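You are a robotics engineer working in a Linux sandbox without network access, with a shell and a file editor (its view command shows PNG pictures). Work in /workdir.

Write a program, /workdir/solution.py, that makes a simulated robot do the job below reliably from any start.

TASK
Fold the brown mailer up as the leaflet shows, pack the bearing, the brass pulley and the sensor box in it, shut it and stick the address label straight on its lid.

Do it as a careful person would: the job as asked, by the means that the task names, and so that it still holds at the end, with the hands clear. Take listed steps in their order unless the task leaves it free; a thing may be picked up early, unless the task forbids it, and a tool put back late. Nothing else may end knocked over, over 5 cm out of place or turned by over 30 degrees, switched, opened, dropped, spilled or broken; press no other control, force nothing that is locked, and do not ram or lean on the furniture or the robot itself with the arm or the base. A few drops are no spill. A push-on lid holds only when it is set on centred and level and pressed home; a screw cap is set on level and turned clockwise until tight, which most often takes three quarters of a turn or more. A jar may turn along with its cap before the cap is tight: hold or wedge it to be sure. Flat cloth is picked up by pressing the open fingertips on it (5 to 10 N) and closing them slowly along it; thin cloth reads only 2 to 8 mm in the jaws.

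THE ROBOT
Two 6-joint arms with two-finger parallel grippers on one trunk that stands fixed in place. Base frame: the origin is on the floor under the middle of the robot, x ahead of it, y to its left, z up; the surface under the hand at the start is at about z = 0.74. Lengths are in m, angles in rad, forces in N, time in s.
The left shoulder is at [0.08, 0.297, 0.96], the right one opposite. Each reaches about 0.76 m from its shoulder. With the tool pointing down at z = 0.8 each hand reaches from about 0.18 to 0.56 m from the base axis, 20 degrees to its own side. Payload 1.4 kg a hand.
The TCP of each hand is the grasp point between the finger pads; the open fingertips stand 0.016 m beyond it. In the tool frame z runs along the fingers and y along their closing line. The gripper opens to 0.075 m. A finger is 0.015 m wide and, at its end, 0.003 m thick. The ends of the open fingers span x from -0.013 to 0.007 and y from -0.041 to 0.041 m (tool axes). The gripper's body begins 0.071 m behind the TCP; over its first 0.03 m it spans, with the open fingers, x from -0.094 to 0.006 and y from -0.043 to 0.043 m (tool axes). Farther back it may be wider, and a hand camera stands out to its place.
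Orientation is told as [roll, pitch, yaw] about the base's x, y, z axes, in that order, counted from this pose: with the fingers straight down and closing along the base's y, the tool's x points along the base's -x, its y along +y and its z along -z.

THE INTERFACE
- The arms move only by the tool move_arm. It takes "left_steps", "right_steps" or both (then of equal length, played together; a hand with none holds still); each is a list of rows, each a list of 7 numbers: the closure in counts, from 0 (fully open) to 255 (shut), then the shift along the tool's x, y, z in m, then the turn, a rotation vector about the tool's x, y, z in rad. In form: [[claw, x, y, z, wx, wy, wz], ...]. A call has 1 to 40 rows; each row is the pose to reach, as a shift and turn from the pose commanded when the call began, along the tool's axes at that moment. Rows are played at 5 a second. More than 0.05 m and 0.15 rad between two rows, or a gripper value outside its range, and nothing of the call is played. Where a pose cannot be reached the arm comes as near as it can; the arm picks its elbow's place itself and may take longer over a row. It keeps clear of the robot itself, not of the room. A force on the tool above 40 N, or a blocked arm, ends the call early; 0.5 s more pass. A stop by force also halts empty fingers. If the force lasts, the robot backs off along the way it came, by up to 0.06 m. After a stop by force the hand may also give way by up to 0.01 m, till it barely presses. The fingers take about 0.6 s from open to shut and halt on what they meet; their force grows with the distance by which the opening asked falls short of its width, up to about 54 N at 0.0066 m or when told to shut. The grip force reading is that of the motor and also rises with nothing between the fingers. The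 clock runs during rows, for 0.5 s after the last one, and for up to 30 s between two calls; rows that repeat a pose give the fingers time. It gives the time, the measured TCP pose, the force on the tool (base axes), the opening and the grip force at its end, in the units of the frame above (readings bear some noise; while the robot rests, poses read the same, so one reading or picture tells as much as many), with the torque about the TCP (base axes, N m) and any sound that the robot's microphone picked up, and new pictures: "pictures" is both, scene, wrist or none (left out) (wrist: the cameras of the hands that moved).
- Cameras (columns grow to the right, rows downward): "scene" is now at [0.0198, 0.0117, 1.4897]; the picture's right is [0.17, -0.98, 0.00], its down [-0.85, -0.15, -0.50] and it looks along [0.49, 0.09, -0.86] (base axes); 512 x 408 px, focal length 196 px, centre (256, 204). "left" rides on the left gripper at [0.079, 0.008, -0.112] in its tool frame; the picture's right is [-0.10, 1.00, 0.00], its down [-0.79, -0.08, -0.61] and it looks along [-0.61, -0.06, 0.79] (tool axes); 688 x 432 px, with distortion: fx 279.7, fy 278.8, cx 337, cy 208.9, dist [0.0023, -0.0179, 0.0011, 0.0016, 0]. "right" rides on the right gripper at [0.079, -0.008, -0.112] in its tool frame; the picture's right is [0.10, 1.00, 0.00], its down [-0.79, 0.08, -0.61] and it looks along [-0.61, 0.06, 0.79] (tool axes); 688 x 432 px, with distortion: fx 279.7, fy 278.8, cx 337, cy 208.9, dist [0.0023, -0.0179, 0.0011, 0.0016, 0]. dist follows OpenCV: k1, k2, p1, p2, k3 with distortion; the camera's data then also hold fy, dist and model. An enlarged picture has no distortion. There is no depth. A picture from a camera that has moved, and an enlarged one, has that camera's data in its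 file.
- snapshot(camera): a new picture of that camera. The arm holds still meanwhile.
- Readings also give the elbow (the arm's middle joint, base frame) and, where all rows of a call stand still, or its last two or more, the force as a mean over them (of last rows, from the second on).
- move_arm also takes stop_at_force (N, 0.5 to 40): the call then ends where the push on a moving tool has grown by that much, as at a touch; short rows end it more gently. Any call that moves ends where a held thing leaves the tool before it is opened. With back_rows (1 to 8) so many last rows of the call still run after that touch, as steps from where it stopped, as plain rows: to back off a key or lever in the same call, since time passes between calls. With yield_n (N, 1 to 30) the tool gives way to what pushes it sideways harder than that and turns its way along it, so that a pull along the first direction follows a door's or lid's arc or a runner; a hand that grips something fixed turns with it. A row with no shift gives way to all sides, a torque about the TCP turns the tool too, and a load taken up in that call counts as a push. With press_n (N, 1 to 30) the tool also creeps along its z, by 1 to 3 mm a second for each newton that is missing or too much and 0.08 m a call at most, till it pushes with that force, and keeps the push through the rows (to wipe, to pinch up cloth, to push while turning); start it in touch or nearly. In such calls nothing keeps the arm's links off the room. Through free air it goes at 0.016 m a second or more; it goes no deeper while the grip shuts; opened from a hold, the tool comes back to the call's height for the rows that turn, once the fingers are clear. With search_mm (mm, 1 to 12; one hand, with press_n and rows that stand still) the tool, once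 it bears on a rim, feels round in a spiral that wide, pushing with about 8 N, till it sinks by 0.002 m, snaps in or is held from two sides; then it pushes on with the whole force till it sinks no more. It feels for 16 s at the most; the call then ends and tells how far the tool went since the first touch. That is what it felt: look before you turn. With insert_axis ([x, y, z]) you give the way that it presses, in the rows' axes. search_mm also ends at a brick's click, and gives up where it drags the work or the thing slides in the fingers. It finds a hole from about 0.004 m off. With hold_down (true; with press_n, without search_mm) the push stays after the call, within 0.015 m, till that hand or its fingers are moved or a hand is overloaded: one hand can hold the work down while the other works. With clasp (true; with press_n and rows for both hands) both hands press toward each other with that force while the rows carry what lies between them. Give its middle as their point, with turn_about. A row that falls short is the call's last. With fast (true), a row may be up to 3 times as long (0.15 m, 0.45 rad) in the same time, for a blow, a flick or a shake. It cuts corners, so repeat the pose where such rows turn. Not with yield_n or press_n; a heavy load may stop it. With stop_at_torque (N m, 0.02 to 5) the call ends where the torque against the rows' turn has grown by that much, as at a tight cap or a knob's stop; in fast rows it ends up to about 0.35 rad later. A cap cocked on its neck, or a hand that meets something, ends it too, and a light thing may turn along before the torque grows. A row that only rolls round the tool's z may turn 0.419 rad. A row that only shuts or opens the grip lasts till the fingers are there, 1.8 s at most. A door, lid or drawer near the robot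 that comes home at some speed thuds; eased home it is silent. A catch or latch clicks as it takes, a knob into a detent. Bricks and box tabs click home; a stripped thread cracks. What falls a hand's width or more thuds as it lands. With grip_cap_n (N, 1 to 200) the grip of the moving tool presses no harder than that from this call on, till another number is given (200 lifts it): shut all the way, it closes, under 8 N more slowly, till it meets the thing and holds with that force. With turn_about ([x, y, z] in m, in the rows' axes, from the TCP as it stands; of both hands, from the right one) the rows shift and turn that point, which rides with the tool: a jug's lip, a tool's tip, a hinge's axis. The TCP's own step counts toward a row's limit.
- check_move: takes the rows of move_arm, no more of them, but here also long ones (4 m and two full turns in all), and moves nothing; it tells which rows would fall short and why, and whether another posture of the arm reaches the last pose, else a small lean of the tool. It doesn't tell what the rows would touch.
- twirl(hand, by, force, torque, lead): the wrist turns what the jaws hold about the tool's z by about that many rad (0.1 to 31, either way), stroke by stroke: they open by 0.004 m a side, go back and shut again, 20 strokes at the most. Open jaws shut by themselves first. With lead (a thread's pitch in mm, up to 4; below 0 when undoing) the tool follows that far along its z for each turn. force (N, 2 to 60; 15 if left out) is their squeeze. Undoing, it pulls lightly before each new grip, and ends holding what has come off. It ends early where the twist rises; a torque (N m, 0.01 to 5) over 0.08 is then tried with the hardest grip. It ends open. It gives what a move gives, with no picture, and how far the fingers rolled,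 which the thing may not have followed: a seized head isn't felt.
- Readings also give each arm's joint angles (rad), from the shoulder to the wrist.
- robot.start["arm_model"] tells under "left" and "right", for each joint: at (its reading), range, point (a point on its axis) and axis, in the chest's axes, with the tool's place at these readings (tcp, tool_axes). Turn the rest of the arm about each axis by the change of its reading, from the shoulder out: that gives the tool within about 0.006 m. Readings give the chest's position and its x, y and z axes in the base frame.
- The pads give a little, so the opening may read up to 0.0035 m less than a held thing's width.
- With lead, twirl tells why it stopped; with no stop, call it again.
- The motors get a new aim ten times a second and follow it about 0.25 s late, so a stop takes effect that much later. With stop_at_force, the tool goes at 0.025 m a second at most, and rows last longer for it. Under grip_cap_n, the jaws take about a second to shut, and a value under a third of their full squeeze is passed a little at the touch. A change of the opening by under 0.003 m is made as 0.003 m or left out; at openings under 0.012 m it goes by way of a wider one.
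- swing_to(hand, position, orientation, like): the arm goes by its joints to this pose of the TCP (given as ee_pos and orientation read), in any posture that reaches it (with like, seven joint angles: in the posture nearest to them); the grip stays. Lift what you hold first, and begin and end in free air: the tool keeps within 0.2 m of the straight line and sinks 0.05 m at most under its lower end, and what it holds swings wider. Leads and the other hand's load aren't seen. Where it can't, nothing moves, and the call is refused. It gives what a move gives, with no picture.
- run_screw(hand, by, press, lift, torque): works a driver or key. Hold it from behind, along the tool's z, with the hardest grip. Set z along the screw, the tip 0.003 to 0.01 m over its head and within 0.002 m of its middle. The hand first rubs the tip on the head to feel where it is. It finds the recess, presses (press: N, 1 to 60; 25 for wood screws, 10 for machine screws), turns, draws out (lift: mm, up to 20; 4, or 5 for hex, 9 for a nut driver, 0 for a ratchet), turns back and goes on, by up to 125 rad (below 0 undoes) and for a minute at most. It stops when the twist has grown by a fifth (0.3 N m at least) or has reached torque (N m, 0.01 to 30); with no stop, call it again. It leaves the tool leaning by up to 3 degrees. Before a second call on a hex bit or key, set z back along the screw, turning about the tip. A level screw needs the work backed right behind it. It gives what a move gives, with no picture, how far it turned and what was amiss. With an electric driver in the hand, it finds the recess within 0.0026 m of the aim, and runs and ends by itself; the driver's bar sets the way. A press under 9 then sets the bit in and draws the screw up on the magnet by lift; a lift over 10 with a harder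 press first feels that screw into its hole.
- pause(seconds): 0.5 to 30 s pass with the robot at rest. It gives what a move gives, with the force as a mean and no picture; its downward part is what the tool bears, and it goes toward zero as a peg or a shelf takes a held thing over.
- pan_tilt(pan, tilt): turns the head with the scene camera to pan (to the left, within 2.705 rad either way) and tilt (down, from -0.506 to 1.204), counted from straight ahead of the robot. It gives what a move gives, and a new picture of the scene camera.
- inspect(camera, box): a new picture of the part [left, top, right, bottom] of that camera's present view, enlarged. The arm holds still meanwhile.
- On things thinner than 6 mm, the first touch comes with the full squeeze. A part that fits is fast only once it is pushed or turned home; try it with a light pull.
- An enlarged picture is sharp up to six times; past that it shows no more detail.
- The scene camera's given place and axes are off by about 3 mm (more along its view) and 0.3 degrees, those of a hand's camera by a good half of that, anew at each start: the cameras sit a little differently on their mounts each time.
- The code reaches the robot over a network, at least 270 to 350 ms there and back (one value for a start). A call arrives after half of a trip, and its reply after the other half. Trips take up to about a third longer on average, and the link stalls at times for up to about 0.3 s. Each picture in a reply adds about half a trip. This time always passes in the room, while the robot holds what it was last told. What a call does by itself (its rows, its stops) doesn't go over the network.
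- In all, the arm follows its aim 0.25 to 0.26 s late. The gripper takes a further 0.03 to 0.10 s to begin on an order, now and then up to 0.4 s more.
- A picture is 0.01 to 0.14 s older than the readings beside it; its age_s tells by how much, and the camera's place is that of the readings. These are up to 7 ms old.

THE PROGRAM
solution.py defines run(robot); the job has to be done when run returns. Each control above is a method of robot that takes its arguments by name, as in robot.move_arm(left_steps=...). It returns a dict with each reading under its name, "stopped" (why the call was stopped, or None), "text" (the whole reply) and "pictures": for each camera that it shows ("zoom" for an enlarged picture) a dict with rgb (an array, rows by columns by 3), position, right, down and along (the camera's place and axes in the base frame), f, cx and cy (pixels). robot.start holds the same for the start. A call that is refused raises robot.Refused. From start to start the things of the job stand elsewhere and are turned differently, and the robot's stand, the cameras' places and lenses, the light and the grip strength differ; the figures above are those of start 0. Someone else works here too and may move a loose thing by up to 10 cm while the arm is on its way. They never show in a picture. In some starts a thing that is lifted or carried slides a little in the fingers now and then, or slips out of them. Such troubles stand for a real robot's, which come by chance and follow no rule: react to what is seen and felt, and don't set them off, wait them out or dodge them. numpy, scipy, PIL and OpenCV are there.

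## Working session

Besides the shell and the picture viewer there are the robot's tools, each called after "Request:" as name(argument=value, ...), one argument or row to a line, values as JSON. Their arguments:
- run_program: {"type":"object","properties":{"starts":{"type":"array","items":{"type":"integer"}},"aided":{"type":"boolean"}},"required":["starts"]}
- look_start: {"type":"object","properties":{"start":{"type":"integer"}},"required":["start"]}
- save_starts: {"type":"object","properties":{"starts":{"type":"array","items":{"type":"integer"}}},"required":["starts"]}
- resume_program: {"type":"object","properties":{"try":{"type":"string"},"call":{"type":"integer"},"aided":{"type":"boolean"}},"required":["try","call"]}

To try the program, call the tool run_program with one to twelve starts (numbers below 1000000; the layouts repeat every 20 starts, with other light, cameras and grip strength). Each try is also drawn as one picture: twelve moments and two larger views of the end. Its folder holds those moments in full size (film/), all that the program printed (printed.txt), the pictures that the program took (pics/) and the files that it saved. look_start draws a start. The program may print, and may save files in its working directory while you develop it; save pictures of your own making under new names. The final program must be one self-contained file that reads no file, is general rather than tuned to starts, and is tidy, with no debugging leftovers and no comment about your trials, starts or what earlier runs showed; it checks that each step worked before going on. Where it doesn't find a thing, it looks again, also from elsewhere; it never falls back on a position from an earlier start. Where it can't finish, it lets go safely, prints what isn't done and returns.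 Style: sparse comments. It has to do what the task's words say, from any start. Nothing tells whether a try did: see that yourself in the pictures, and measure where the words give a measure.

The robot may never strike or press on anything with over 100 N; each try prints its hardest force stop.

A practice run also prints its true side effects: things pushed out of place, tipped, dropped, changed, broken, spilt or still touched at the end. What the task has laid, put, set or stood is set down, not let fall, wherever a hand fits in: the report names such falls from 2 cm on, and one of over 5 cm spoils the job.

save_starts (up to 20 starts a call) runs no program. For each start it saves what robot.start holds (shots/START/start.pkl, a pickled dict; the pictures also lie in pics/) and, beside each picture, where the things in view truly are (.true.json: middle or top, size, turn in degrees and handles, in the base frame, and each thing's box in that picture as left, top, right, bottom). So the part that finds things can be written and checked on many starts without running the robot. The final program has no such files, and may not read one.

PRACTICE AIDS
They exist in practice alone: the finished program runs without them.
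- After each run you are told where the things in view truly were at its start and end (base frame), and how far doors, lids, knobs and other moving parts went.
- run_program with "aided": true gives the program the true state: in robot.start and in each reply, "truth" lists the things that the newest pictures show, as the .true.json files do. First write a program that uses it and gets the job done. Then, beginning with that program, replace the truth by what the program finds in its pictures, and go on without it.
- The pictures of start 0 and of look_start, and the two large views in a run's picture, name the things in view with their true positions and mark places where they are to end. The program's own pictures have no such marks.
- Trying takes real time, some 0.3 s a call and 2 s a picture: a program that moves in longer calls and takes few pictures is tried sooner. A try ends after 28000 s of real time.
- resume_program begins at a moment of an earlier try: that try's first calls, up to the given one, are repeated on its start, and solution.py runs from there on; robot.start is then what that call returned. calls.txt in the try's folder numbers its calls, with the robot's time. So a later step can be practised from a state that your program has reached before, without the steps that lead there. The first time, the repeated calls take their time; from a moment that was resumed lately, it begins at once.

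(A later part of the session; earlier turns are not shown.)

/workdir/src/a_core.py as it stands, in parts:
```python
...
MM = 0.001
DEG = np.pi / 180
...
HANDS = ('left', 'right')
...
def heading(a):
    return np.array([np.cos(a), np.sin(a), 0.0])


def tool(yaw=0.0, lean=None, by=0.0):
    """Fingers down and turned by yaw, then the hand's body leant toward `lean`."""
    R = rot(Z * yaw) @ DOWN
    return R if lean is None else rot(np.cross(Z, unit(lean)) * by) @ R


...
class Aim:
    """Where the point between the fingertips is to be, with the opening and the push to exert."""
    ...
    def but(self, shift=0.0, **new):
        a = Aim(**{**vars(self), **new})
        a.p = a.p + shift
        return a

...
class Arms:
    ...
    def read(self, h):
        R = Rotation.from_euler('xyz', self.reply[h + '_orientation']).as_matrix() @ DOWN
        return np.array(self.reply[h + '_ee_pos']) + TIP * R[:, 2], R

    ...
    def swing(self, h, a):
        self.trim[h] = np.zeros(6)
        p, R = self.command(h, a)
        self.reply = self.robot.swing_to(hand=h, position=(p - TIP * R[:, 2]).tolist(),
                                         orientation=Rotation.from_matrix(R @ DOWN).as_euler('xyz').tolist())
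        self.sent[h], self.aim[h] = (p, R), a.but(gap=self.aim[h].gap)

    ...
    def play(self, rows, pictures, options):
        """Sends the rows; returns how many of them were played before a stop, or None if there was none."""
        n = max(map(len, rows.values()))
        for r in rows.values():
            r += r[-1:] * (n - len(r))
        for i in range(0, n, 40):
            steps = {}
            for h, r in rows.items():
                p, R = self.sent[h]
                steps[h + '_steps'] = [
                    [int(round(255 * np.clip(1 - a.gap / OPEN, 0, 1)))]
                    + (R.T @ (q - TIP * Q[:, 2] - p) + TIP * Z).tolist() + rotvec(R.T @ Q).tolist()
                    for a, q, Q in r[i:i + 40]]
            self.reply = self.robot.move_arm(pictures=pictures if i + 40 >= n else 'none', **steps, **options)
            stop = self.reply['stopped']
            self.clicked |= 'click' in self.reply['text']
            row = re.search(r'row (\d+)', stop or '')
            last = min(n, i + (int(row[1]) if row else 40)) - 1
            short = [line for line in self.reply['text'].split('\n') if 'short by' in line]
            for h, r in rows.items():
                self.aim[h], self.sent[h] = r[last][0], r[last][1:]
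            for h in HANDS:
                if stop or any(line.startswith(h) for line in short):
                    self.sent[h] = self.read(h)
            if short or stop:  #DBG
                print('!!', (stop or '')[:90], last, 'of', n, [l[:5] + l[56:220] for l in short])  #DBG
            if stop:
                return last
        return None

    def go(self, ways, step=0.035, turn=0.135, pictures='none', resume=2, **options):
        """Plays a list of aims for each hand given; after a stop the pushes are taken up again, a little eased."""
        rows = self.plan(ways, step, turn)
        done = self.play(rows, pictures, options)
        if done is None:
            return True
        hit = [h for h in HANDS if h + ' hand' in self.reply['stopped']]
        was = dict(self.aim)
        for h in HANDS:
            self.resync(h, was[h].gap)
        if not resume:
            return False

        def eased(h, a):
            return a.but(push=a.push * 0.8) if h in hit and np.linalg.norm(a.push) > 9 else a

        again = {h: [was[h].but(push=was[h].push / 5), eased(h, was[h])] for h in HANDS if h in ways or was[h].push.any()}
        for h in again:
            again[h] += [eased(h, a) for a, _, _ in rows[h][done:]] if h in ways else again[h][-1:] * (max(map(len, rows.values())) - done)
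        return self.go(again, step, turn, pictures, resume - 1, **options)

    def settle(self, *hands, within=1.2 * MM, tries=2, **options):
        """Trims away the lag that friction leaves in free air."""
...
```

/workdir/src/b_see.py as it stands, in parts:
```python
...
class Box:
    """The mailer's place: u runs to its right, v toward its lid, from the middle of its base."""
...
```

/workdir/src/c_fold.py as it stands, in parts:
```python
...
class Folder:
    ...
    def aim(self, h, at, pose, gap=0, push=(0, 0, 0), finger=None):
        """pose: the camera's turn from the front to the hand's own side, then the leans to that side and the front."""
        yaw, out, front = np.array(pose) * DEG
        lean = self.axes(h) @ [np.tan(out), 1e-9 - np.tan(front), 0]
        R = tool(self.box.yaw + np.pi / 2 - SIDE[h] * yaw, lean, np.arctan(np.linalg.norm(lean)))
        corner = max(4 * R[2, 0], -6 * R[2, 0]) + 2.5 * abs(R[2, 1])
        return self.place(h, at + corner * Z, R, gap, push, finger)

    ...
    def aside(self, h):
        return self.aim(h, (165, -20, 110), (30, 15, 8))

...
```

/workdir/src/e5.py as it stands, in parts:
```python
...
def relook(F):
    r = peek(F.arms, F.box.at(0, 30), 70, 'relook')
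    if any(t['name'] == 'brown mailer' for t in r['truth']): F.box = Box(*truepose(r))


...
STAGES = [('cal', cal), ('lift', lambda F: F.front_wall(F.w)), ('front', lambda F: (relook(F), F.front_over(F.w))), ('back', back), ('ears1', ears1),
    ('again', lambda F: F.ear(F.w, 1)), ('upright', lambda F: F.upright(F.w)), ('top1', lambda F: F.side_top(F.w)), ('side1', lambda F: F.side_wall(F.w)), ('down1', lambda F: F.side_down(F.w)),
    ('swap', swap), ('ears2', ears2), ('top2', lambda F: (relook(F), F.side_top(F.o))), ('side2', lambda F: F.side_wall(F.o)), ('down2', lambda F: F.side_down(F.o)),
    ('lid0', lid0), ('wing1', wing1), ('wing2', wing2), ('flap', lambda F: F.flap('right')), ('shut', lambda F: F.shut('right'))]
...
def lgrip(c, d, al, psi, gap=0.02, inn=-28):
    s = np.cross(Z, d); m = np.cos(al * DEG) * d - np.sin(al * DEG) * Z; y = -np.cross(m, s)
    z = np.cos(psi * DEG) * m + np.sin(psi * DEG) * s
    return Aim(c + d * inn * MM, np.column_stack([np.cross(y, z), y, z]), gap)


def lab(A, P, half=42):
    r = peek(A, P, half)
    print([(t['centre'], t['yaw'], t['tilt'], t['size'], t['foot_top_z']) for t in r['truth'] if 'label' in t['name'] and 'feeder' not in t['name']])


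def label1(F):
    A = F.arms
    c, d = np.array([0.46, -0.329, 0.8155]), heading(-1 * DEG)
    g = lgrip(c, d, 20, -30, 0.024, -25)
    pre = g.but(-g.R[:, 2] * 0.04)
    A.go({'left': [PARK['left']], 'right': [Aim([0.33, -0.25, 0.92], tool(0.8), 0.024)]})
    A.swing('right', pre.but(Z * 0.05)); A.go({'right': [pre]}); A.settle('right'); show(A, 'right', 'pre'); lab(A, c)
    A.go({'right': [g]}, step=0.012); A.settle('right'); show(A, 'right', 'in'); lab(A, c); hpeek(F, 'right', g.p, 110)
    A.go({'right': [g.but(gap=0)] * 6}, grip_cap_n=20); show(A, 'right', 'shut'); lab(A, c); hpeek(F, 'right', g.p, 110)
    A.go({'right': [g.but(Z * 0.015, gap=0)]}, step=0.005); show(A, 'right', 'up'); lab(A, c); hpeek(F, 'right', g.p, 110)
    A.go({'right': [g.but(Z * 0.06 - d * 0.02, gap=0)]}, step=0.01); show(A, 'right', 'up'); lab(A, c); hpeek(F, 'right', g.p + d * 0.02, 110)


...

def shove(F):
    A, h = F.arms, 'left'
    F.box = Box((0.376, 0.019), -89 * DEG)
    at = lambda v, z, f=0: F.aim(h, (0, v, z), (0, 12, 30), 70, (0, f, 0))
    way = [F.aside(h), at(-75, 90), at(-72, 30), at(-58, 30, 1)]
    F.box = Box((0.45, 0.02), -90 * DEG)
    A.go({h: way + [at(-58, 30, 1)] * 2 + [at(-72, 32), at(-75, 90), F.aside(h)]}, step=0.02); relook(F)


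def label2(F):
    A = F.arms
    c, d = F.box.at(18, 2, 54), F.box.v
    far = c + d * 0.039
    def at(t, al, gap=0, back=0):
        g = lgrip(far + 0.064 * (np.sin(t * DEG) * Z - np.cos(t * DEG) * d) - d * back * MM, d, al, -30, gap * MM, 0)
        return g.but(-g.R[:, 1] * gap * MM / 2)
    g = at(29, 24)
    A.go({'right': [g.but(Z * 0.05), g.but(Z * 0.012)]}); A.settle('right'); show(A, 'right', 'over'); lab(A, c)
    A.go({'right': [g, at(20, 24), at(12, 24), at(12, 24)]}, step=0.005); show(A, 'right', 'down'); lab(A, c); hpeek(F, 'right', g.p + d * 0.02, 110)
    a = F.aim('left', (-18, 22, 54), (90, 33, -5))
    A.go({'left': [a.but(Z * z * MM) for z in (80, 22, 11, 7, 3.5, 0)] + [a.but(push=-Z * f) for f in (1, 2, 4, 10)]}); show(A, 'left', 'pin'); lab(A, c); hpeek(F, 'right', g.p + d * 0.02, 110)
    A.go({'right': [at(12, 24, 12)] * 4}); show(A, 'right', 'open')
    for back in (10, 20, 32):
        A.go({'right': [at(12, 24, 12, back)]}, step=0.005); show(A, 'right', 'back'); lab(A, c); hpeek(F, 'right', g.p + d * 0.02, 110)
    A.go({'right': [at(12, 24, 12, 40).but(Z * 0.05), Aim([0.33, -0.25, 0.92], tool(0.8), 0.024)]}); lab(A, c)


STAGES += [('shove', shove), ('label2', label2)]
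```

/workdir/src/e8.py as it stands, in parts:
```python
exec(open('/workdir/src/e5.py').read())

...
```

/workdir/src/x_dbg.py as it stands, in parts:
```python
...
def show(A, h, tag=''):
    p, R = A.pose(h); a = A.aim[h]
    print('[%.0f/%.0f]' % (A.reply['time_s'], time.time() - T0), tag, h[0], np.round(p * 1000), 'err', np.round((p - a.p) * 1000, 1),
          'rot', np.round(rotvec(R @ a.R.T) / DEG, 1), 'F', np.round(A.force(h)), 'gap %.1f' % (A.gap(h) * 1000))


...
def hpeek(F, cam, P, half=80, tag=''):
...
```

View /workdir/start0/pics/000_scene.png

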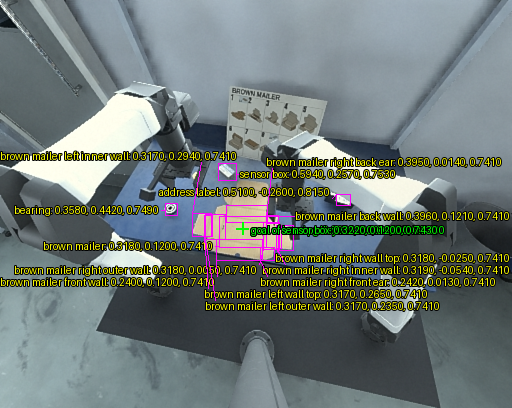

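```bash
cd /workdir; cat dev/model.py; cat dev/lab.py; cat runs/074_start1/log.txt | tail -20
```

```text
"""Offline clearance checker."""
from scipy.spatial import ConvexHull
def _box(x,y,h): return [(a,b,c) for a in x for b in y for c in h]
def _cyl(c,axis,r,l0,l1,n=10):
    axis=unit(axis); e=unit(np.cross(axis,[0.3,0.5,0.8])); f=np.cross(axis,e)
    return np.array([np.array(c)+axis*l+r*(e*np.cos(t)+f*np.sin(t)) for l in (l0,l1) for t in np.linspace(0,2*np.pi,n,endpoint=False)])
def hand_parts(h,a):
    g=a.gap*500; parts={}
    for s in (-1,1):
        L=[((-4,6),2.5,0),((-27,6),6.5,26),((-63,8),20,60),((-94,9),25,69),((-94,9),25,76)]
        for k in range(4):
            parts['f%d%+d'%(k,s)]=sum([_box(x,(s*g,s*(g+t)),(hh,)) for x,t,hh in L[k:k+2]],[])
    parts['body']=_box((-94,6),(-43,43),(76,98))
    parts['motor']=_cyl((-44,0,0),(0,0,1),29,98,210)
    parts['cam']=_box((68,97),(-14,14),(114,142))
    parts['stalk']=_box((-20,70),(-4,4),(120,130))
    out={k:a.p+(np.array(v,float)*[1,1,-1]*MM)@a.R.T for k,v in parts.items()}
    q=inverse(h,a.p,a.R)[0]; _,_,P,ax=forward(h,q)
    out['j5']=_cyl(P[4],ax[4],0.033,-0.04,0.085)
    out['link']=_cyl(P[3],P[4]-P[3],0.04,-0.03,0.09)
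    out['fore']=_cyl(P[2],P[3]-P[2],0.045,0,0.25)
    return out
def hull_points(V,step=0.006):
    H=ConvexHull(V); out=[V]
    for s in H.simplices:
        for i in range(3):
            a,b=V[s[i]],V[s[(i+1)%3]]; n=int(np.linalg.norm(b-a)/step)
            if n: out.append(a+(b-a)*np.linspace(0,1,n+2)[1:-1,None])
    return np.vstack(out)
def sdist(V,P):
    E=ConvexHull(V).equations
    return (P@E[:,:3].T+E[:,3]).max(1).min()
def fill(poly,step=3.0):
    poly=np.array(poly,np.float32); lo,hi=poly.min(0),poly.max(0)
    G=[(x,y) for x in np.arange(lo[0],hi[0],step*1.5) for y in np.arange(lo[1],hi[1],step*1.5) if cv2.pointPolygonTest(poly,(float(x),float(y)),False)>=0]
    for a,b in zip(poly,np.roll(poly,-1,0)):
        G+=[a+(b-a)*t for t in np.linspace(0,1,int(np.linalg.norm(b-a)/step)+2)]
    return np.c_[np.array(G),np.full(len(G),1.3)]
def _m(p,su,sv): return [(u*su,v*sv) for u,v in p]
_ear=[(85,55.2),(129.5,55.2),(133.3,59.5),(133.3,87.5),(107.5,102),(85,103.5)]
_wing=[(77,107.5),(80.5,107.5),(92.8,112.9),(100.8,119.5),(110.5,131.5),(122,150.9),(122,183),(77,199)]
def _rect(u0,u1,v0,v1): return [(u0,v0),(u1,v0),(u1,v1),(u0,v1)]
PAN={'front':(None,(0,-51.5),(-1,0),_rect(-86,86,-105.7,-51.5)),'back':(None,(0,51.5),(1,0),_rect(-86,86,51.5,104.5)),
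     'lid':('back',(0,104.5),(1,0),_rect(-78,78,104.5,204.5)),'flap':('lid',(0,204.5),(1,0),[(-73,204.5),(73,204.5),(73,235),(58,252),(-58,252),(-73,235)])}
for n,s in (('r',1),('l',-1)):
    PAN[n+'fe']=('front',(85*s,0),(0,-s),_m(_ear,s,-1)); PAN[n+'be']=('back',(85*s,0),(0,-s),_m(_ear,s,1))
    PAN[n+'wing']=('lid',(77*s,0),(0,-s),_m(_wing,s,1))
    PAN[n+'out']=(None,(88.3*s,0),(0,-s),_m(_rect(88.3,141.5,-53.5,53.5),s,1))
    PAN[n+'top']=(n+'out',(141.5*s,0),(0,-s),_m(_rect(141.5,148,-50,50),s,1))
    PAN[n+'in']=(n+'top',(148*s,0),(0,-s),_m(_rect(148,200.5,-48,48),s,1))
PTS={k:fill(v[3]) for k,v in PAN.items()}
def panels(box,ang):
    out={}
    for k in PAN:
        P=PTS[k]; j=k
        while j:
            par,c,ax,_=PAN[j]; c=np.array([*c,1.3])
            P=(P-c)@rot(np.array([*ax,0])*ang.get(j,0)*DEG).T+c; j=par
        out[k]=box.centre+P@box.R.T*MM
    return out
class Mock(Arms):
    def __init__(self,box):
        self.box=box; self.aim={h:PARK[h] for h in HANDS}; self.ang={}; self.skip=(); self.log=[]; self.rows_n=0
        self.offset={h:np.zeros(6) for h in HANDS}; self.trim={h:np.zeros(6) for h in HANDS}; self.sent={h:self.command(h,PARK[h]) for h in HANDS}
        self.every=2
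    def pose(self,h): return self.aim[h].p,self.aim[h].R
    def gap(self,h): return self.aim[h].gap
    def settle(self,*a,**k): pass
    def go(self,ways,step=0.035,turn=0.135,pictures='none',**o):
        rows=self.plan(ways,step,turn); n=max(map(len,rows.values())); self.rows_n+=n+4.5
        pan=panels(self.box,self.ang); res={}
        def rec(key,val,what):
            if val<res.get(key,(9e9,))[0]: res[key]=(val,what)
        for i in range(n):
            for h,r in rows.items():
                a,q,Q=r[min(i,len(r)-1)]; self.aim[h]=a; self.sent[h]=(q,Q)
                rec(h[0]+' reach',min(inverse(h,q,Q)[1],inverse(h,a.p,a.R)[1])*100,'')
            if i%self.every and i!=n-1: continue
            parts={h:hand_parts(h,self.aim[h]) for h in HANDS}
            for h in rows:
                allp=np.vstack(list(parts[h].values())); low=allp[allp[:,2]<0.87]
                if len(low): rec(h[0]+' x',low[:,0].min()*1000,'')
                for k,V in parts[h].items():
                    if k[:2]!='f0': rec(h[0]+' z',(V[:,2].min()-TABLE)*1000,k)
                    if k in('fore','link'): continue
                    for pn,P in pan.items():
                        if pn in self.skip or P[:,2].max()<TABLE+0.003: continue
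                        rec(h[0]+' box',sdist(V,P)*1000,'%s/%s@%d'%(k,pn,i))
            if np.linalg.norm(self.aim['left'].p-self.aim['right'].p)<0.35:
                for k,V in parts['left'].items():
                    P=hull_points(V,0.012)
                    for k2,V2 in parts['right'].items():
                        if np.linalg.norm(V.mean(0)-V2.mean(0))<0.22: rec('hands',sdist(V2,P)*1000,'%s/%s@%d'%(k,k2,i))
        self.log.append('  %2d rows: '%n+' | '.join('%s %d %s'%(k,v[0],v[1]) for k,v in sorted(res.items()) if not(k.endswith(' z') and v[0]>15) and not(k.endswith(' x') and v[0]>200) and not (k.endswith('box') and v[0]>25) and not (k.endswith('reach') and v[0]>50)))
        print(self.log[-1]); return True
PARK = {h: Aim([0.25, 0.5 * SIDE[h], 0.99], DOWN, OPEN) for h in HANDS}
def outreach(F,h,a,z=0.085):
    allp=np.vstack([hull_points(V,0.02) for k,V in hand_parts(h,a).items() if k not in('fore','link')]); low=allp[allp[:,2]<TABLE+z]
    return ((low-F.box.centre)@F.axes(h))[:,0].max()*1000 if len(low) else 0
_HE={}
def _hulls(gap):
    if gap not in _HE:
        a=Aim(np.zeros(3),np.eye(3),gap); g=gap*500; parts={}
        for s in (-1,1):
            L=[((-4,6),2.5,0),((-27,6),6.5,26),((-63,8),20,60),((-94,9),25,69),((-94,9),25,76)]
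            for k in range(4): parts['f%d%+d'%(k,s)]=sum([_box(x,(s*g,s*(g+t)),(hh,)) for x,t,hh in L[k:k+2]],[])
        parts['body']=_box((-94,6),(-43,43),(76,98)); parts['motor']=_cyl((-44,0,0),(0,0,1),29,98,210)
        parts['cam']=_box((68,97),(-14,14),(114,142)); parts['stalk']=_box((-20,70),(-4,4),(120,130))
        V={k:np.array(v,float)*[1,1,-1]*MM for k,v in parts.items()}
        E={k:np.unique(np.round(ConvexHull(v).equations,6),axis=0) for k,v in V.items()}
        names=list(E); idx=np.cumsum([0]+[len(E[k]) for k in names])[:-1]
        _HE[gap]=(names,idx,np.vstack([E[k] for k in names]),np.vstack([hull_points(v,0.015) for k,v in V.items() if k[:2]!='f0']))
    return _HE[gap]
def cloud(box,angs,skip=(),step=2):
    P=[];L=[]
    for ang in angs:
        for k,v in panels(box,ang).items():
            if k not in skip and v[:,2].max()>TABLE+0.003: P.append(v[::step]); L+=[k]*len(v[::step])
    return np.vstack(P),L
def fast(h,a,cl):
    names,idx,E,pts=_hulls(round(a.gap,3)); P,L=cl
    d=np.maximum.reduceat(((P-a.p)@a.R)@E[:,:3].T+E[:,3],idx,axis=1); i,j=np.unravel_index(d.argmin(),d.shape)
    m=(d[i,j],names[j],L[i])
    _,_,Q,ax=forward(h,inverse(h,a.p,a.R)[0]); t=np.clip((P-Q[4])@ax[4],-0.04,0.085); dj=np.linalg.norm(P-Q[4]-t[:,None]*ax[4],axis=1)-0.033
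    m=min(m,(dj.min(),'j5',L[dj.argmin()]))
    W=np.vstack([a.p+pts@a.R.T,_cyl(Q[4],ax[4],0.033,-0.04,0.085)])
    return min(m,(W[:,2].min()-TABLE,'low','table')),W
import sys
for f in ('src/a_core.py','src/b_see.py','src/c_fold.py','dev/model.py'): exec(open('/workdir/'+f).read())
LAB=[(.51,-.26,-101),(.46,-.329,-91),(.565,-.356,-106),(.527,-.271,-124),(.395,-.251,-87),(.599,-.495,-60),(.289,-.435,-121),(.501,-.348,-125),(.571,-.355,-59),(.443,-.44,-113),(.566,-.249,-115),(.537,-.418,-69),(.369,-.385,-101),(.375,-.265,-124),(.631,-.308,-91),(.444,-.347,-67),(.407,-.206,-123),(.421,-.449,-119),(.414,-.437,-114),(.53,-.34,-106)]
def grip(c,d,al,psi,cam,gap=0.02,inn=-28):
    s=np.cross(Z,d); m=np.cos(al*DEG)*d-np.sin(al*DEG)*Z; n=np.cross(m,s)
    z=np.cos(psi*DEG)*m+np.sin(psi*DEG)*s; y=n*cam
    return Aim(c+d*inn*MM,np.column_stack([np.cross(y,z),y,z]),gap)
def clear(h,a,c,d):
    s=np.cross(Z,d); P=np.vstack([hull_points(V,0.012) for k,V in hand_parts(h,a).items()])
    q=np.c_[(P-c)@d-0.044,(P-c)@s,P[:,2]-TABLE-0.0375]
    dist=(abs(q)-[0.059,0.06,0.0375]).max(1)
    return dist.min()*1000,(P[:,2].min()-TABLE)*1000
if __name__=='__main__':
  for i,(x,y,yaw) in enumerate(LAB):
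    c=np.array([x,y,0.815]); d=heading((yaw+90)*DEG); o='%2d (%.2f %.2f %3d) '%(i,x,y,yaw+90)
    for cam in (1,-1):
        o+=' |'
        for psi in (-60,-45,-30,0,30,45,60):
            best='  -'
            for al in range(0,75,5):
                a=grip(c,d,al,psi,cam)
                if inverse('right',a.p,a.R)[1]>0.08:
                    cl=clear('right',a,c,d)
                    if min(cl)>2: best='%3d'%al; break
            o+=best
    print(o)
resumed label1 mismatch 0.0006 446.4 446.4
!!  39 of 51 ["left : row 31 (row 31: the arm would meet the robot's body; short by 0.011 m and 0.0 rad)"]
o({h: way + [at(-58, 30, 1)] * 2 + [at(-72, 32), at(-75, 90), F.aside(h)]}, step=0.02); relook(F)
    ~~~~^^^^^^^^^^^^^^^^^^^^^^^^^^^^^^^^^^^^^^^^^^^^^^^^^^^^^^^^^^^^^^^^^^^^^^^^^^^^^^^^^^^^^
  File "solution.py", line 232, in go
    done = self.play(rows, pictures, options)
  File "solution.py", line 212, in play
    self.reply = self.robot.move_arm(pictures=pictures if i + 40 >= n else 'none', **steps, **options)
                 ~~~~~~~~~~~~~~~~~~~^^^^^^^^^^^^^^^^^^^^^^^^^^^^^^^^^^^^^^^^^^^^^^^^^^^^^^^^^^^^^^^^^^
  File "solution.py", line 912, in call
    self.last = getattr(self.r, name)(**k)
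                ~~~~~~~~~~~~~~~~~~~~~^^^^^
    return self._answer()
           ~~~~~~~~~~~~^^
Refused: row 1 steps farther than a row can; nothing moved
```

```bash
cd /workdir; cat dev/vis0.py dev/lay.py dev/tools.py; cat runs/074_start1/calls.txt | tail -5; cat runs/074_start1/printed.txt | tail -20
```

```text
HALF=[(0,-95),(7.5,-98.5),(11.5,-105.7),(86,-105.7),(86,-103.6),(107.5,-102.3),(133.3,-87.5),(133.3,-59.5),(129.5,-55.2),(130,-53.7),(143,-53.7),(143,-49.5),(200.5,-46.2),(200.5,-11),(200.5,11),(200.5,46.2),(143,49.3),(143,53.5),(130,53.5),(129.5,55.2),(133.3,59.5),(133.3,87.5),(107.5,102),(86,103.3),(80.5,107.5),(92.8,112.9),(100.8,119.5),(110.5,131.5),(122,150.9),(122,183),(79,199),(78.3,205.3),(73,206.5),(73,231),(71.2,239.5),(65.7,247.4),(58,251.7),(50,253.2),(0,253.2)]
OUT=np.array(HALF+[(-u,v) for u,v in HALF[-2:0:-1]])/1000
def outline(step=0.006):
    P=[];N=[]
    for a,b in zip(OUT,np.roll(OUT,-1,0)):
        L=np.linalg.norm(b-a)
        if L<0.009 or (abs(a[0])>0.2 and abs(a[1])<0.012 and abs(b[1])<0.012): continue
        t=(b-a)/L; n=max(1,int(L/step))
        for k in range(n): P.append(a+t*(0.003+(L-0.006)*(k+0.5)/n)); N.append([t[1],-t[0]])
    P=np.array(P);N=np.array(N)
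    return np.c_[P,np.full(len(P),0.0024)],np.c_[N,np.zeros(len(P))]
def campose(p): return np.array(p['position']),Rot.from_matrix(np.column_stack([p['right'],p['down'],p['along']])).as_matrix()
def pix(p,X):
    z=np.maximum(X[...,2],1e-3); x=X[...,0]/z; y=X[...,1]/z
    if p.get('dist') is not None:
        k1,k2,p1,p2,k3=p['dist']; r=np.minimum(x*x+y*y,2.6); g=1+r*(k1+r*(k2+r*k3))
        x,y=x*g+2*p1*x*y+p2*(r+2*x*x),y*g+p1*(r+2*y*y)+2*p2*x*y
    return np.stack([p['cx']+p['f']*x-0.5,p['cy']+p.get('fy',p['f'])*y-0.5],-1)
def sample(im,q):
    q=q.astype(np.float32)
    return cv2.remap(im,q[...,0].reshape(q.shape[0],-1),q[...,1].reshape(q.shape[0],-1),cv2.INTER_LINEAR,borderMode=cv2.BORDER_CONSTANT,borderValue=0).reshape(q.shape[:-1])
def brown(p):
    im=cv2.GaussianBlur(p['rgb'].astype(np.float32),(0,0),0.7)
    return np.clip((im[...,0]-im[...,2])/(im[...,0]+im[...,2]+40)*8,-1,1)
def fitcam(p,B,BR,show=None):
    P,N=outline(); P=B+P@BR.T; N=N@BR.T
    c,R=campose(p); im=brown(p)
    def geo(c,R):
        q=pix(p,(P-c)@R); n=pix(p,(P+N*1e-3-c)@R)-q; t=pix(p,(P+np.cross(N,[0,0,1])*1e-3-c)@R)-q
        m=np.stack([t[:,1],-t[:,0]],1); m/=np.linalg.norm(m,axis=1)[:,None]+1e-9
        return q,m*np.sign((m*n).sum(1))[:,None]
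    best=(-1e9,)
    for a in np.arange(-7,7.1,1):
        for b in np.arange(-7,7.1,1):
          for g in (-3,0,3):
            Q=R@rv(np.radians([a,b,g])); q,n=geo(c,Q)
            s=(sample(im,q-5*n)-sample(im,q+5*n)).sum()
            if s>best[0]: best=(s,Q)
    R=best[1]
    for w in (12,10,8,6,4,3,3):
        q,n=geo(c,R); d=np.arange(-w-2,w+2.01,0.5)
        s=sample(im,q[:,None]+n[:,None]*d[None,:,None])
        g=s[:,:-8]-s[:,8:]; g2=np.maximum(s[:,2:-6]-s[:,6:-2],0)
        k=(g+g2).argmax(1); i=np.arange(len(k)); dd=d[4:-4]
        ok=(s[i,k]>0.15)&(s[i,k+8]<-0.15)&(q[:,0]>w+3)&(q[:,1]>w+3)&(q[:,0]<im.shape[1]-w-3)&(q[:,1]<im.shape[0]-w-3)
        wt=g2**2*(abs(dd[None]-dd[k][:,None])<=2); e=(wt*dd).sum(1)/(wt.sum(1)+1e-9)
        tgt=q+n*e[:,None]
        for it in range(3):
            f=lambda x:((pix(p,(P-c-x[:3])@(rv(x[3:])@R))-tgt)*n).sum(1)[ok]
            r=f(np.zeros(6)); J=np.stack([(f(np.eye(6)[j]*1e-5)-r)/1e-5 for j in range(6)],1)
            W=1/(1+(r/(w/5))**2); H=J.T@(J*W[:,None])+np.diag([1e3]*3+[10]*3)
            x=-np.linalg.solve(H,J.T@(W*r)); c=c+x[:3]; R=rv(x[3:])@R
    if show is not None:
        o=p['rgb'].copy(); q,n=geo(c,R)
        for a,k in zip(q,ok):
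            if abs(a).max()<2000: cv2.circle(o,(int(round(a[0])),int(round(a[1]))),1,(255,0,0) if k else (0,255,0),-1)
        show.append(o)
    return c,R,ok.sum(),np.median(abs(r)) if len(r) else 9,np.linalg.inv(H)
import json,sys,pickle
sys.path.insert(0,'dev')
from tools import *
exec(open("dev/vis0.py").read())
tiles=[]
for s in range(20):
    T={}
    for c in ('scene','left','right'):
        for t in json.load(open(f'shots/{s}/pics/000_{c}.true.json'))['things']: T.setdefault(t['name'],t)
    p=loadpic(f'shots/{s}/pics/000_scene')
    res=0.003
    im=rect(p,[0,0,0.74],[0,-1,0],[1,0,0],(-0.66,0.66),(0.1,0.9),res)
    def px(x,y): return (int((-y+0.66)/res),int((0.9-x)/res))
    m=T['brown mailer']; a=np.radians(m['yaw']); R=np.array([[np.cos(a),-np.sin(a)],[np.sin(a),np.cos(a)]])
    P=OUT@R.T+m['centre'][:2]
    cv2.polylines(im,[np.array([px(*q) for q in P])],True,(255,255,0),1)
    row=[s,m['centre'][:2],m['yaw']]
    for n,c in (('bearing',(255,0,0)),('brass pulley',(0,255,0)),('sensor box',(0,255,255)),('address label',(255,0,255))):
        if n in T:
            cv2.circle(im,px(*T[n]['centre'][:2]),8,c,1); row+=[n[:3],T[n]['centre'][:2]]+([T[n]['yaw']] if n[0] in 'sa' else [])
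    for sy in (-.3,.3): cv2.circle(im,px(0.06,sy),int(0.465/res),(255,255,255),1)
    cv2.putText(im,str(s),(5,20),0,0.7,(255,255,0),2)
    print(*row)
    tiles.append(im)
M=np.vstack([np.hstack(tiles[i:i+4]) for i in range(0,20,4)])
Image.fromarray(M).save('/tmp/lay.png')
import json,sys,glob
sys.path.insert(0,'/workdir/dev')
from base import *
from PIL import Image
def loadpic(f):
    f=f[:-4] if f.endswith('.png') else f
    p=json.load(open(f+'.json')); p['rgb']=np.array(Image.open(f+'.png').convert('RGB'))
    return p
def rect(p,O,A,B,ra,rb,res=0.0005):
    a=np.arange(ra[0],ra[1],res); b=np.arange(rb[1],rb[0],-res)
    P=np.asarray(O)+a[None,:,None]*np.asarray(A)+b[:,None,None]*np.asarray(B)
    q=proj(p,P).astype(np.float32)-0.5
    return cv2.remap(p['rgb'],q[...,0],q[...,1],cv2.INTER_CUBIC)
def grid(im,ra,rb,res,step=0.01):
    im=im.copy(); ov=im.copy()
    for a in np.arange(np.ceil(ra[0]/step-1e-6)*step,ra[1],step):
        x=int(round((a-ra[0])/res)); cv2.line(ov,(x,0),(x,im.shape[0]),(255,255,0) if abs(a)<1e-6 else (0,255,255),1)
    for b in np.arange(np.ceil(rb[0]/step-1e-6)*step,rb[1],step):
        y=int(round((rb[1]-b)/res)); cv2.line(ov,(0,y),(im.shape[1],y),(255,255,0) if abs(b)<1e-6 else (0,255,255),1)
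    im=cv2.addWeighted(im,0.75,ov,0.25,0)
    for a in np.arange(np.ceil(ra[0]/step/2-1e-6)*step*2,ra[1],step*2):
        cv2.putText(im,'%d'%round(a*1000),(int((a-ra[0])/res)-10,10),0,0.35,(255,255,0))
    for b in np.arange(np.ceil(rb[0]/step/2-1e-6)*step*2,rb[1],step*2):
        cv2.putText(im,'%d'%round(b*1000),(0,int((rb[1]-b)/res)+4),0,0.35,(255,255,0))
    return im
212 444.1 s inspect
213 444.7 s inspect
214 446.4 s pause
215 453.6 s move_arm
216 457.1 s pan_tilt
```

```bash
cd /workdir; python3 - <<'E'
s=open('src/a_core.py').read()
s=s.replace("""            if stop:
                return last
""","""            if stop or short and i + 40 < n:
                return last
""").replace("""if h + ' hand' in self.reply['stopped']]""","""if h + ' hand' in (self.reply['stopped'] or '')]""")
open('src/a_core.py','w').write(s)
s=open('src/e5.py').read()
i=s.index("def label1(F):")
s=s[:i]+'''def shove(F):
    A = F.arms
    relook(F)
    at = lambda h, v, z: F.aim(h, (60, v, z), (90, 22, 8))
    ways = {h: [F.aside(h), at(h, -76, 90), at(h, -74, 32), at(h, -58, 30)] for h in HANDS}
    F.box = Box((0.45, 0.02), -90 * DEG)
    A.go({h: ways[h] + [at(h, -57, 30)] * 2 + [at(h, -72, 32), at(h, -75, 90), F.aside(h)] for h in HANDS}, step=0.02); relook(F)


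def label1(F):
    A = F.arms
    c, d = np.array([0.46, -0.329, 0.8145]), heading(-1 * DEG)
    g = lgrip(c, d, 20, -30, 0.028, -28)
    pre = g.but(-g.R[:, 2] * 0.04)
    A.go({'right': [Aim([0.33, -0.25, 0.92], tool(0.8), 0.028)]})
    A.swing('right', pre.but(Z * 0.05)); A.go({'right': [pre]}); A.settle('right'); show(A, 'right', 'pre')
    A.go({'right': [g]}, step=0.012); A.settle('right'); show(A, 'right', 'in')
    A.go({'right': [g.but(gap=0)] * 6}, grip_cap_n=20); show(A, 'right', 'shut')
    A.go({'right': [g.but(Z * 0.015, gap=0)]}, step=0.005)
    A.go({'right': [g.but(Z * 0.06 - d * 0.02, gap=0)]}, step=0.01); show(A, 'right', 'up'); hpeek(F, 'right', g.p + d * 0.02, 110)


def label2(F):
    A = F.arms
    c, d = F.box.at(18, 2, 54), F.box.v
    far = c + d * 0.039
    def at(t, al, gap=0, back=0):
        g = lgrip(far + 0.067 * (np.sin(t * DEG) * Z - np.cos(t * DEG) * d) - d * back * MM, d, al, -30, gap * MM, 0)
        return g.but(-g.R[:, 1] * gap * MM / 2)
    g = at(29, 24)
    A.go({'right': [g.but(Z * 0.05), g.but(Z * 0.012)]}); A.settle('right'); show(A, 'right', 'over'); lab(A, c)
    A.go({'right': [g, at(20, 24), at(12, 24), at(12, 24)]}, step=0.005); show(A, 'right', 'down'); lab(A, c); hpeek(F, 'right', g.p + d * 0.02, 110)
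    a = F.aim('left', (-18, 22, 54), (90, 33, -5))
    A.go({'left': [a.but(Z * z * MM) for z in (80, 22, 11, 7, 3.5, 0)] + [a.but(push=-Z * f) for f in (1, 2, 4, 10)]}); show(A, 'left', 'pin'); lab(A, c); hpeek(F, 'right', g.p + d * 0.02, 110)
    A.go({'right': [at(12, 24, 12)] * 4}); show(A, 'right', 'open')
    for back in (10, 20, 32):
        A.go({'right': [at(12, 24, 12, back)]}, step=0.005); show(A, 'right', 'back'); lab(A, c); hpeek(F, 'right', g.p + d * 0.02, 110)
    A.go({'right': [at(12, 24, 12, 40).but(Z * 0.05), Aim([0.33, -0.25, 0.92], tool(0.8), 0.024)]}); lab(A, c)


STAGES += [('shove', shove), ('label1', label1), ('label2', label2)]
'''
open('src/e5.py','w').write(s)
E
./mk e5; python3 dev/lab.py
```

```text
smoke ok: == after label2 call 233 real 12
 0 (0.51 -0.26 -11)  |  -  - 10 25 25 20 25 |  - 10  5 20 25 25 20
 1 (0.46 -0.33  -1)  |  - 20 25 25 15  5 25 | 25 10 20 30 25 15  -
 2 (0.56 -0.36 -16)  |  -  5 15 20 15 10 25 |  -  0  5 15 20 15 10
 3 (0.53 -0.27 -34)  |  -  -  - 15 25 30  - |  -  - 10  5 20 30 35
 4 (0.40 -0.25   3)  |  -  - 65 45 25 15 25 | 25 10 15 40 45 25  -
 5 (0.60 -0.49  30)  | 15 10  5  0  -  -  - | 25 15 10  5  -  -  -
 6 (0.29 -0.43 -31)  | 10  - 60 60 15 10 25 | 25 10 10 60 55  - 10
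 7 (0.50 -0.35 -35)  |  -  -  - 20 30 30 25 |  - 30 10 15 25 30 35
 8 (0.57 -0.35  31)  | 25 25 15  5 10  -  - | 25 25 20 10  -  -  -
 9 (0.44 -0.44 -23)  |  - 15 25 30 20 10 25 | 25 10 15 25 25 20  -
10 (0.57 -0.25 -25)  |  -  -  - 15 20 20 25 |  -  -  5  5 20 25 25
11 (0.54 -0.42  21)  | 30 25 20  5 10  -  - | 25 25 25 15  -  -  -
12 (0.37 -0.39 -11)  |  -  - 45 45 15 10 25 | 25 10 25 50 65  -  -
13 (0.38 -0.27 -34)  |  -  -  -  -  - 65  - |  - 40 15  5 50  -  -
14 (0.63 -0.31  -1)  |  0  5 10 10  5  0 25 | 25  0  5 10 10  5  0
15 (0.44 -0.35  23)  | 40 35 30 15 10 25  - |  - 35 35  -  -  -  -
16 (0.41 -0.21 -33)  |  -  -  -  -  -  -  - |  -  - 25  5 25 40  -
17 (0.42 -0.45 -29)  |  -  - 20 30 20 15 25 | 25  5 15 25 30 25 10
18 (0.41 -0.44 -24)  |  -  - 25 30 20 10 25 | 25 10 15 30 30 20  -
19 (0.53 -0.34 -16)  |  -  5 15 20 20 15 25 | 25  5  5 20 25 20 15
```

Request:
resume_program(
  try="070_start1",
  call=192,
  aided=true,
)

```text
start 1: the program ran to its end; ended at 485 s after 38 calls; force stops 0; side effects: spares label is still touched; picture: runs/075_start1/film.png
truly, at the start (base frame, m): brown mailer middle [0.371, -0.027, 0.741], turned -99.0 degrees; bearing middle [0.399, 0.262, 0.749], turned -117.0 degrees; brown mailer inside top [0.375, -0.028, 0.743], turned -99.0 degrees; brass pulley middle [0.486, 0.278, 0.753], turned -111.0 degrees; sensor box middle [0.547, 0.114, 0.753], turned 149.0 degrees; address label middle [0.46, -0.329, 0.815], turned -91.0 degrees; brown mailer right front ear middle [0.278, -0.121, 0.741], turned to -0.0 degrees (shut 90.0, open 0.0); brown mailer right outer wall middle [0.353, -0.141, 0.741], turned to -0.0 degrees (shut 90.0, open 0.0); brown mailer right wall top middle [0.348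, -0.17, 0.741], turned to -0.0 degrees (shut 90.0, open 0.0); brown mailer front wall middle [0.294, -0.015, 0.741], turned to 0.0 degrees (shut 90.0, open 0.0); brown mailer right inner wall middle [0.343, -0.199, 0.741], turned to -0.0 degrees (shut 90.0, open 0.0); brown mailer right back ear middle [0.43, -0.145, 0.741], turned to 0.0 degrees (shut 90.0, open 0.0); brown mailer left front ear middle [0.313, 0.091, 0.741], turned to -0.0 degrees (shut 90.0, open 0.0); brown mailer back wall middle [0.448, -0.04, 0.741], turned to -0.0 degrees (shut 90.0, open 0.0); brown mailer left inner wall middle [0.399, 0.144, 0.741], turned to -0.0 degrees (shut 90.0, open 0.0); brown mailer left wall top middle [0.394, 0.116, 0.741], turned to -0.0 degrees (shut 90.0, open 0.0)
truly, at the end (base frame, m): bearing middle [0.399, 0.262, 0.749], turned -117.0 degrees; brass pulley middle [0.486, 0.278, 0.753], turned -111.0 degrees; sensor box middle [0.561, 0.112, 0.753], turned 155.0 degrees; address label middle [0.44, 0.003, 0.797], turned -91.0 degrees; brown mailer lid middle [0.429, 0.023, 0.792], turned to 91.3 degrees (shut 90.0, open 0.0); brown mailer back wall middle [0.48, 0.023, 0.768], turned to 91.4 degrees (shut 90.0, open 0.0); brown mailer right wall top middle [0.429, -0.062, 0.795], turned to 85.7 degrees (shut 90.0, open 0.0); brown mailer right lid wing middle [0.43, -0.054, 0.773], turned to 88.8 degrees (shut 90.0, open 0.0); brown mailer tuck flap middle [0.382, 0.023, 0.767], turned to 93.2 degrees (shut 90.0, open 0.0); brown mailer front wall middle [0.377, 0.023, 0.768], turned to 89.2 degrees (shut 90.0, open 0.0); brown mailer right inner wall middle [0.429, -0.058, 0.769], turned to 93.5 degrees (shut 90.0, open 0.0); brown mailer left lid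 wing middle [0.43, 0.096, 0.774], turned to 103.3 degrees (shut 90.0, open 0.0); brown mailer right outer wall middle [0.429, -0.065, 0.768], turned to 89.5 degrees (shut 90.0, open 0.0); brown mailer left wall top middle [0.429, 0.108, 0.795], turned to 84.6 degrees (shut 90.0, open 0.0); brown mailer left inner wall middle [0.429, 0.105, 0.769], turned to 94.6 degrees (shut 90.0, open 0.0); brown mailer left outer wall middle [0.429, 0.112, 0.768], turned to 89.5 degrees (shut 90.0, open 0.0)
truly, parts that move: brown mailer right front ear turns from 90 (shut) to 0 (open) degrees: -0 at the start, -0 to -0 on the way, -0 at the end; brown mailer right outer wall turns from 90 (shut) to 0 (open) degrees: -0 at the start, -0 to 89.5 on the way, 89.5 at the end; brown mailer right wall top turns from 90 (shut) to 0 (open) degrees: -0 at the start, -0 to 85.8 on the way, 85.7 at the end; brown mailer front wall turns from 90 (shut) to 0 (open) degrees: 0 at the start, 0 to 89.4 on the way, 89.2 at the end; brown mailer right inner wall turns from 90 (shut) to 0 (open) degrees: -0 at the start, -0 to 93.5 on the way, 93.5 at the end; brown mailer right back ear turns from 90 (shut) to 0 (open) degrees: 0 at the start, 0 to 0 on the way, 0 at the end; brown mailer left front ear turns from 90 (shut) to 0 (open) degrees: -0 at the start, -0 to -0 on the way, -0 at the end; brown mailer back wall turns from 90 (shut) to 0 (open) degrees: -0 at the start, -0 to 91.4 on the way, 91.4 at the end
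```

```bash
cd /workdir; ./lg 075; ./wz 075 a 4 0.6
```

```text
## 075_start1
resumed shut mismatch 0.0003 419.9 419.9
 relook bw=91.2 fw=89 liw=95 llw=103 low=90 lwt=85 lid=91 riw=93 rlw=89 row=90 rwt=86 tf=94
 relook fw=89 liw=95 llw=103 low=90 lwt=85 lid=69 riw=93 rlw=88 row=90 rwt=86 tf=103 | [0.43, 0.023, 0.741] yaw -91.0 tilt 0 (L 160.1)
== after shove call 197 real 23
[436/30] pre r [ 400. -308. 827.] err [0.3 0.3 0.9] rot [ 0.3 -0.1 0. ] F [-1. -0. 2.] gap 28.3
[439/34] in r [ 432. -328. 814.] err [-0.2 0.2 -0.6] rot [ 0. 0. -0.1] F [0. 0. 1.] gap 28.3
[446/49] shut r [ 433. -328. 814.] err [ 0.6 0.3 -0.6] rot [ 0.1 -0.2 -0. ] F [-1. 0. 1.] gap 0.5
[449/58] up r [ 414. -328. 872.] err [ 1.9 0.3 -2.8] rot [-0.1 0.1 0.2] F [ 1. -0. -2.] gap 0.5
 bw=91.2 fw=89 liw=95 llw=103 low=90 lwt=85 lid=69 riw=93 rlw=88 rwt=86 tf=103 (L 160.1)
== after label1 call 207 real 64
[456/76] over r [412. 5. 838.] err [-0.1 -0. -0.2] rot [-0.4 0.1 0.1] F [ 0. -3. 1.] gap 0.5
 bw=91.2 fw=89 liw=95 llw=103 low=90 lwt=85 lid=72 riw=93 rlw=88 row=90 rwt=86 tf=102 (L 162.6)
[([0.445, 0.001, 0.823], -91.0, 29, [0.052, 0.078, 0.0], [0.805, 0.842])]
[459/90] down r [407. 7. 812.] err [1.6 1.9 4.3] rot [-0. -0.3 -0.1] F [-0. -3. 2.] gap 0.5
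 bw=91.3 fw=89 liw=95 llw=103 low=90 lwt=85 lid=86 riw=94 rlw=89 row=90 rwt=86 tf=93
[([0.443, 0.002, 0.806], -91.0, 13, [0.052, 0.078, 0.0], [0.796, 0.816])]
 bw=91.3 fw=89 liw=95 llw=103 low=90 lwt=85 lid=86 riw=94 rlw=89 row=90 rwt=86 tf=93
[465/119] pin l [454. 7. 798.] err [2. 2.4 1.9] rot [ 0.1 -0.7 0.2] F [ 0. -0. 11.] gap 0.0
 bw=91.4 fw=89 liw=95 llw=103 low=90 lwt=85 lid=91 riw=94 rlw=89 row=90 rwt=86 tf=93
[([0.442, 0.003, 0.805], -91.0, 19, [0.052, 0.078, 0.0], [0.795, 0.815])]
 bw=91.4 fw=89 liw=95 llw=103 low=90 lwt=85 lid=91 riw=94 rlw=89 row=90 rwt=86 tf=93
[468/134] open r [409. 7. 816.] err [1. 2.3 2.3] rot [ 0.1 -0.4 -0.1] F [1. 0. 1.] gap 11.8
[469/139] back r [403. 8. 814.] err [4.9 2.6 0.8] rot [ 1.1 -1.2 -0.4] F [1. 2. 2.] gap 11.8
 bw=91.4 fw=89 liw=95 llw=103 low=90 lwt=85 lid=91 riw=94 rlw=89 row=90 rwt=86 tf=93
[([0.442, 0.003, 0.803], -91.0, 5, [0.052, 0.078, 0.0], [0.795, 0.812])]
 bw=91.4 fw=89 liw=95 llw=103 low=90 lwt=85 lid=91 riw=94 rlw=89 row=90 rwt=86 tf=93
[472/151] back r [388. 8. 812.] err [ 0.7 2.3 -1.4] rot [-0.1 -0.3 0.1] F [ 2. 6. -2.] gap 11.8
 bw=91.4 fw=89 liw=95 llw=103 low=90 lwt=85 lid=91 riw=94 rlw=89 row=90 rwt=86 tf=93
[([0.44, 0.003, 0.797], -91.0, 5, [0.052, 0.078, 0.0], [0.795, 0.799])]
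 bw=91.4 fw=89 liw=95 llw=103 low=90 lwt=85 lid=91 riw=94 rlw=89 row=90 rwt=86 tf=93
[474/163] back r [375. 6. 808.] err [-0.5 0.5 -5.3] rot [-0.6 0.5 0.1] F [ 0. 1. -0.] gap 11.8
 bw=91.4 fw=89 liw=95 llw=103 low=90 lwt=85 lid=91 riw=94 rlw=89 row=90 rwt=86 tf=93
[([0.44, 0.003, 0.797], -91.0, 5, [0.052, 0.078, 0.0], [0.795, 0.799])]
 bw=91.4 fw=89 liw=95 llw=103 low=90 lwt=85 lid=91 riw=94 rlw=89 row=90 rwt=86 tf=93
 bw=91.4 fw=89 liw=95 llw=103 low=90 lwt=85 lid=91 riw=94 rlw=89 row=90 rwt=86 tf=93
[([0.44, 0.003, 0.797], -91.0, 5, [0.052, 0.078, 0.0], [0.795, 0.799])]
== after label2 call 229 real 189
```

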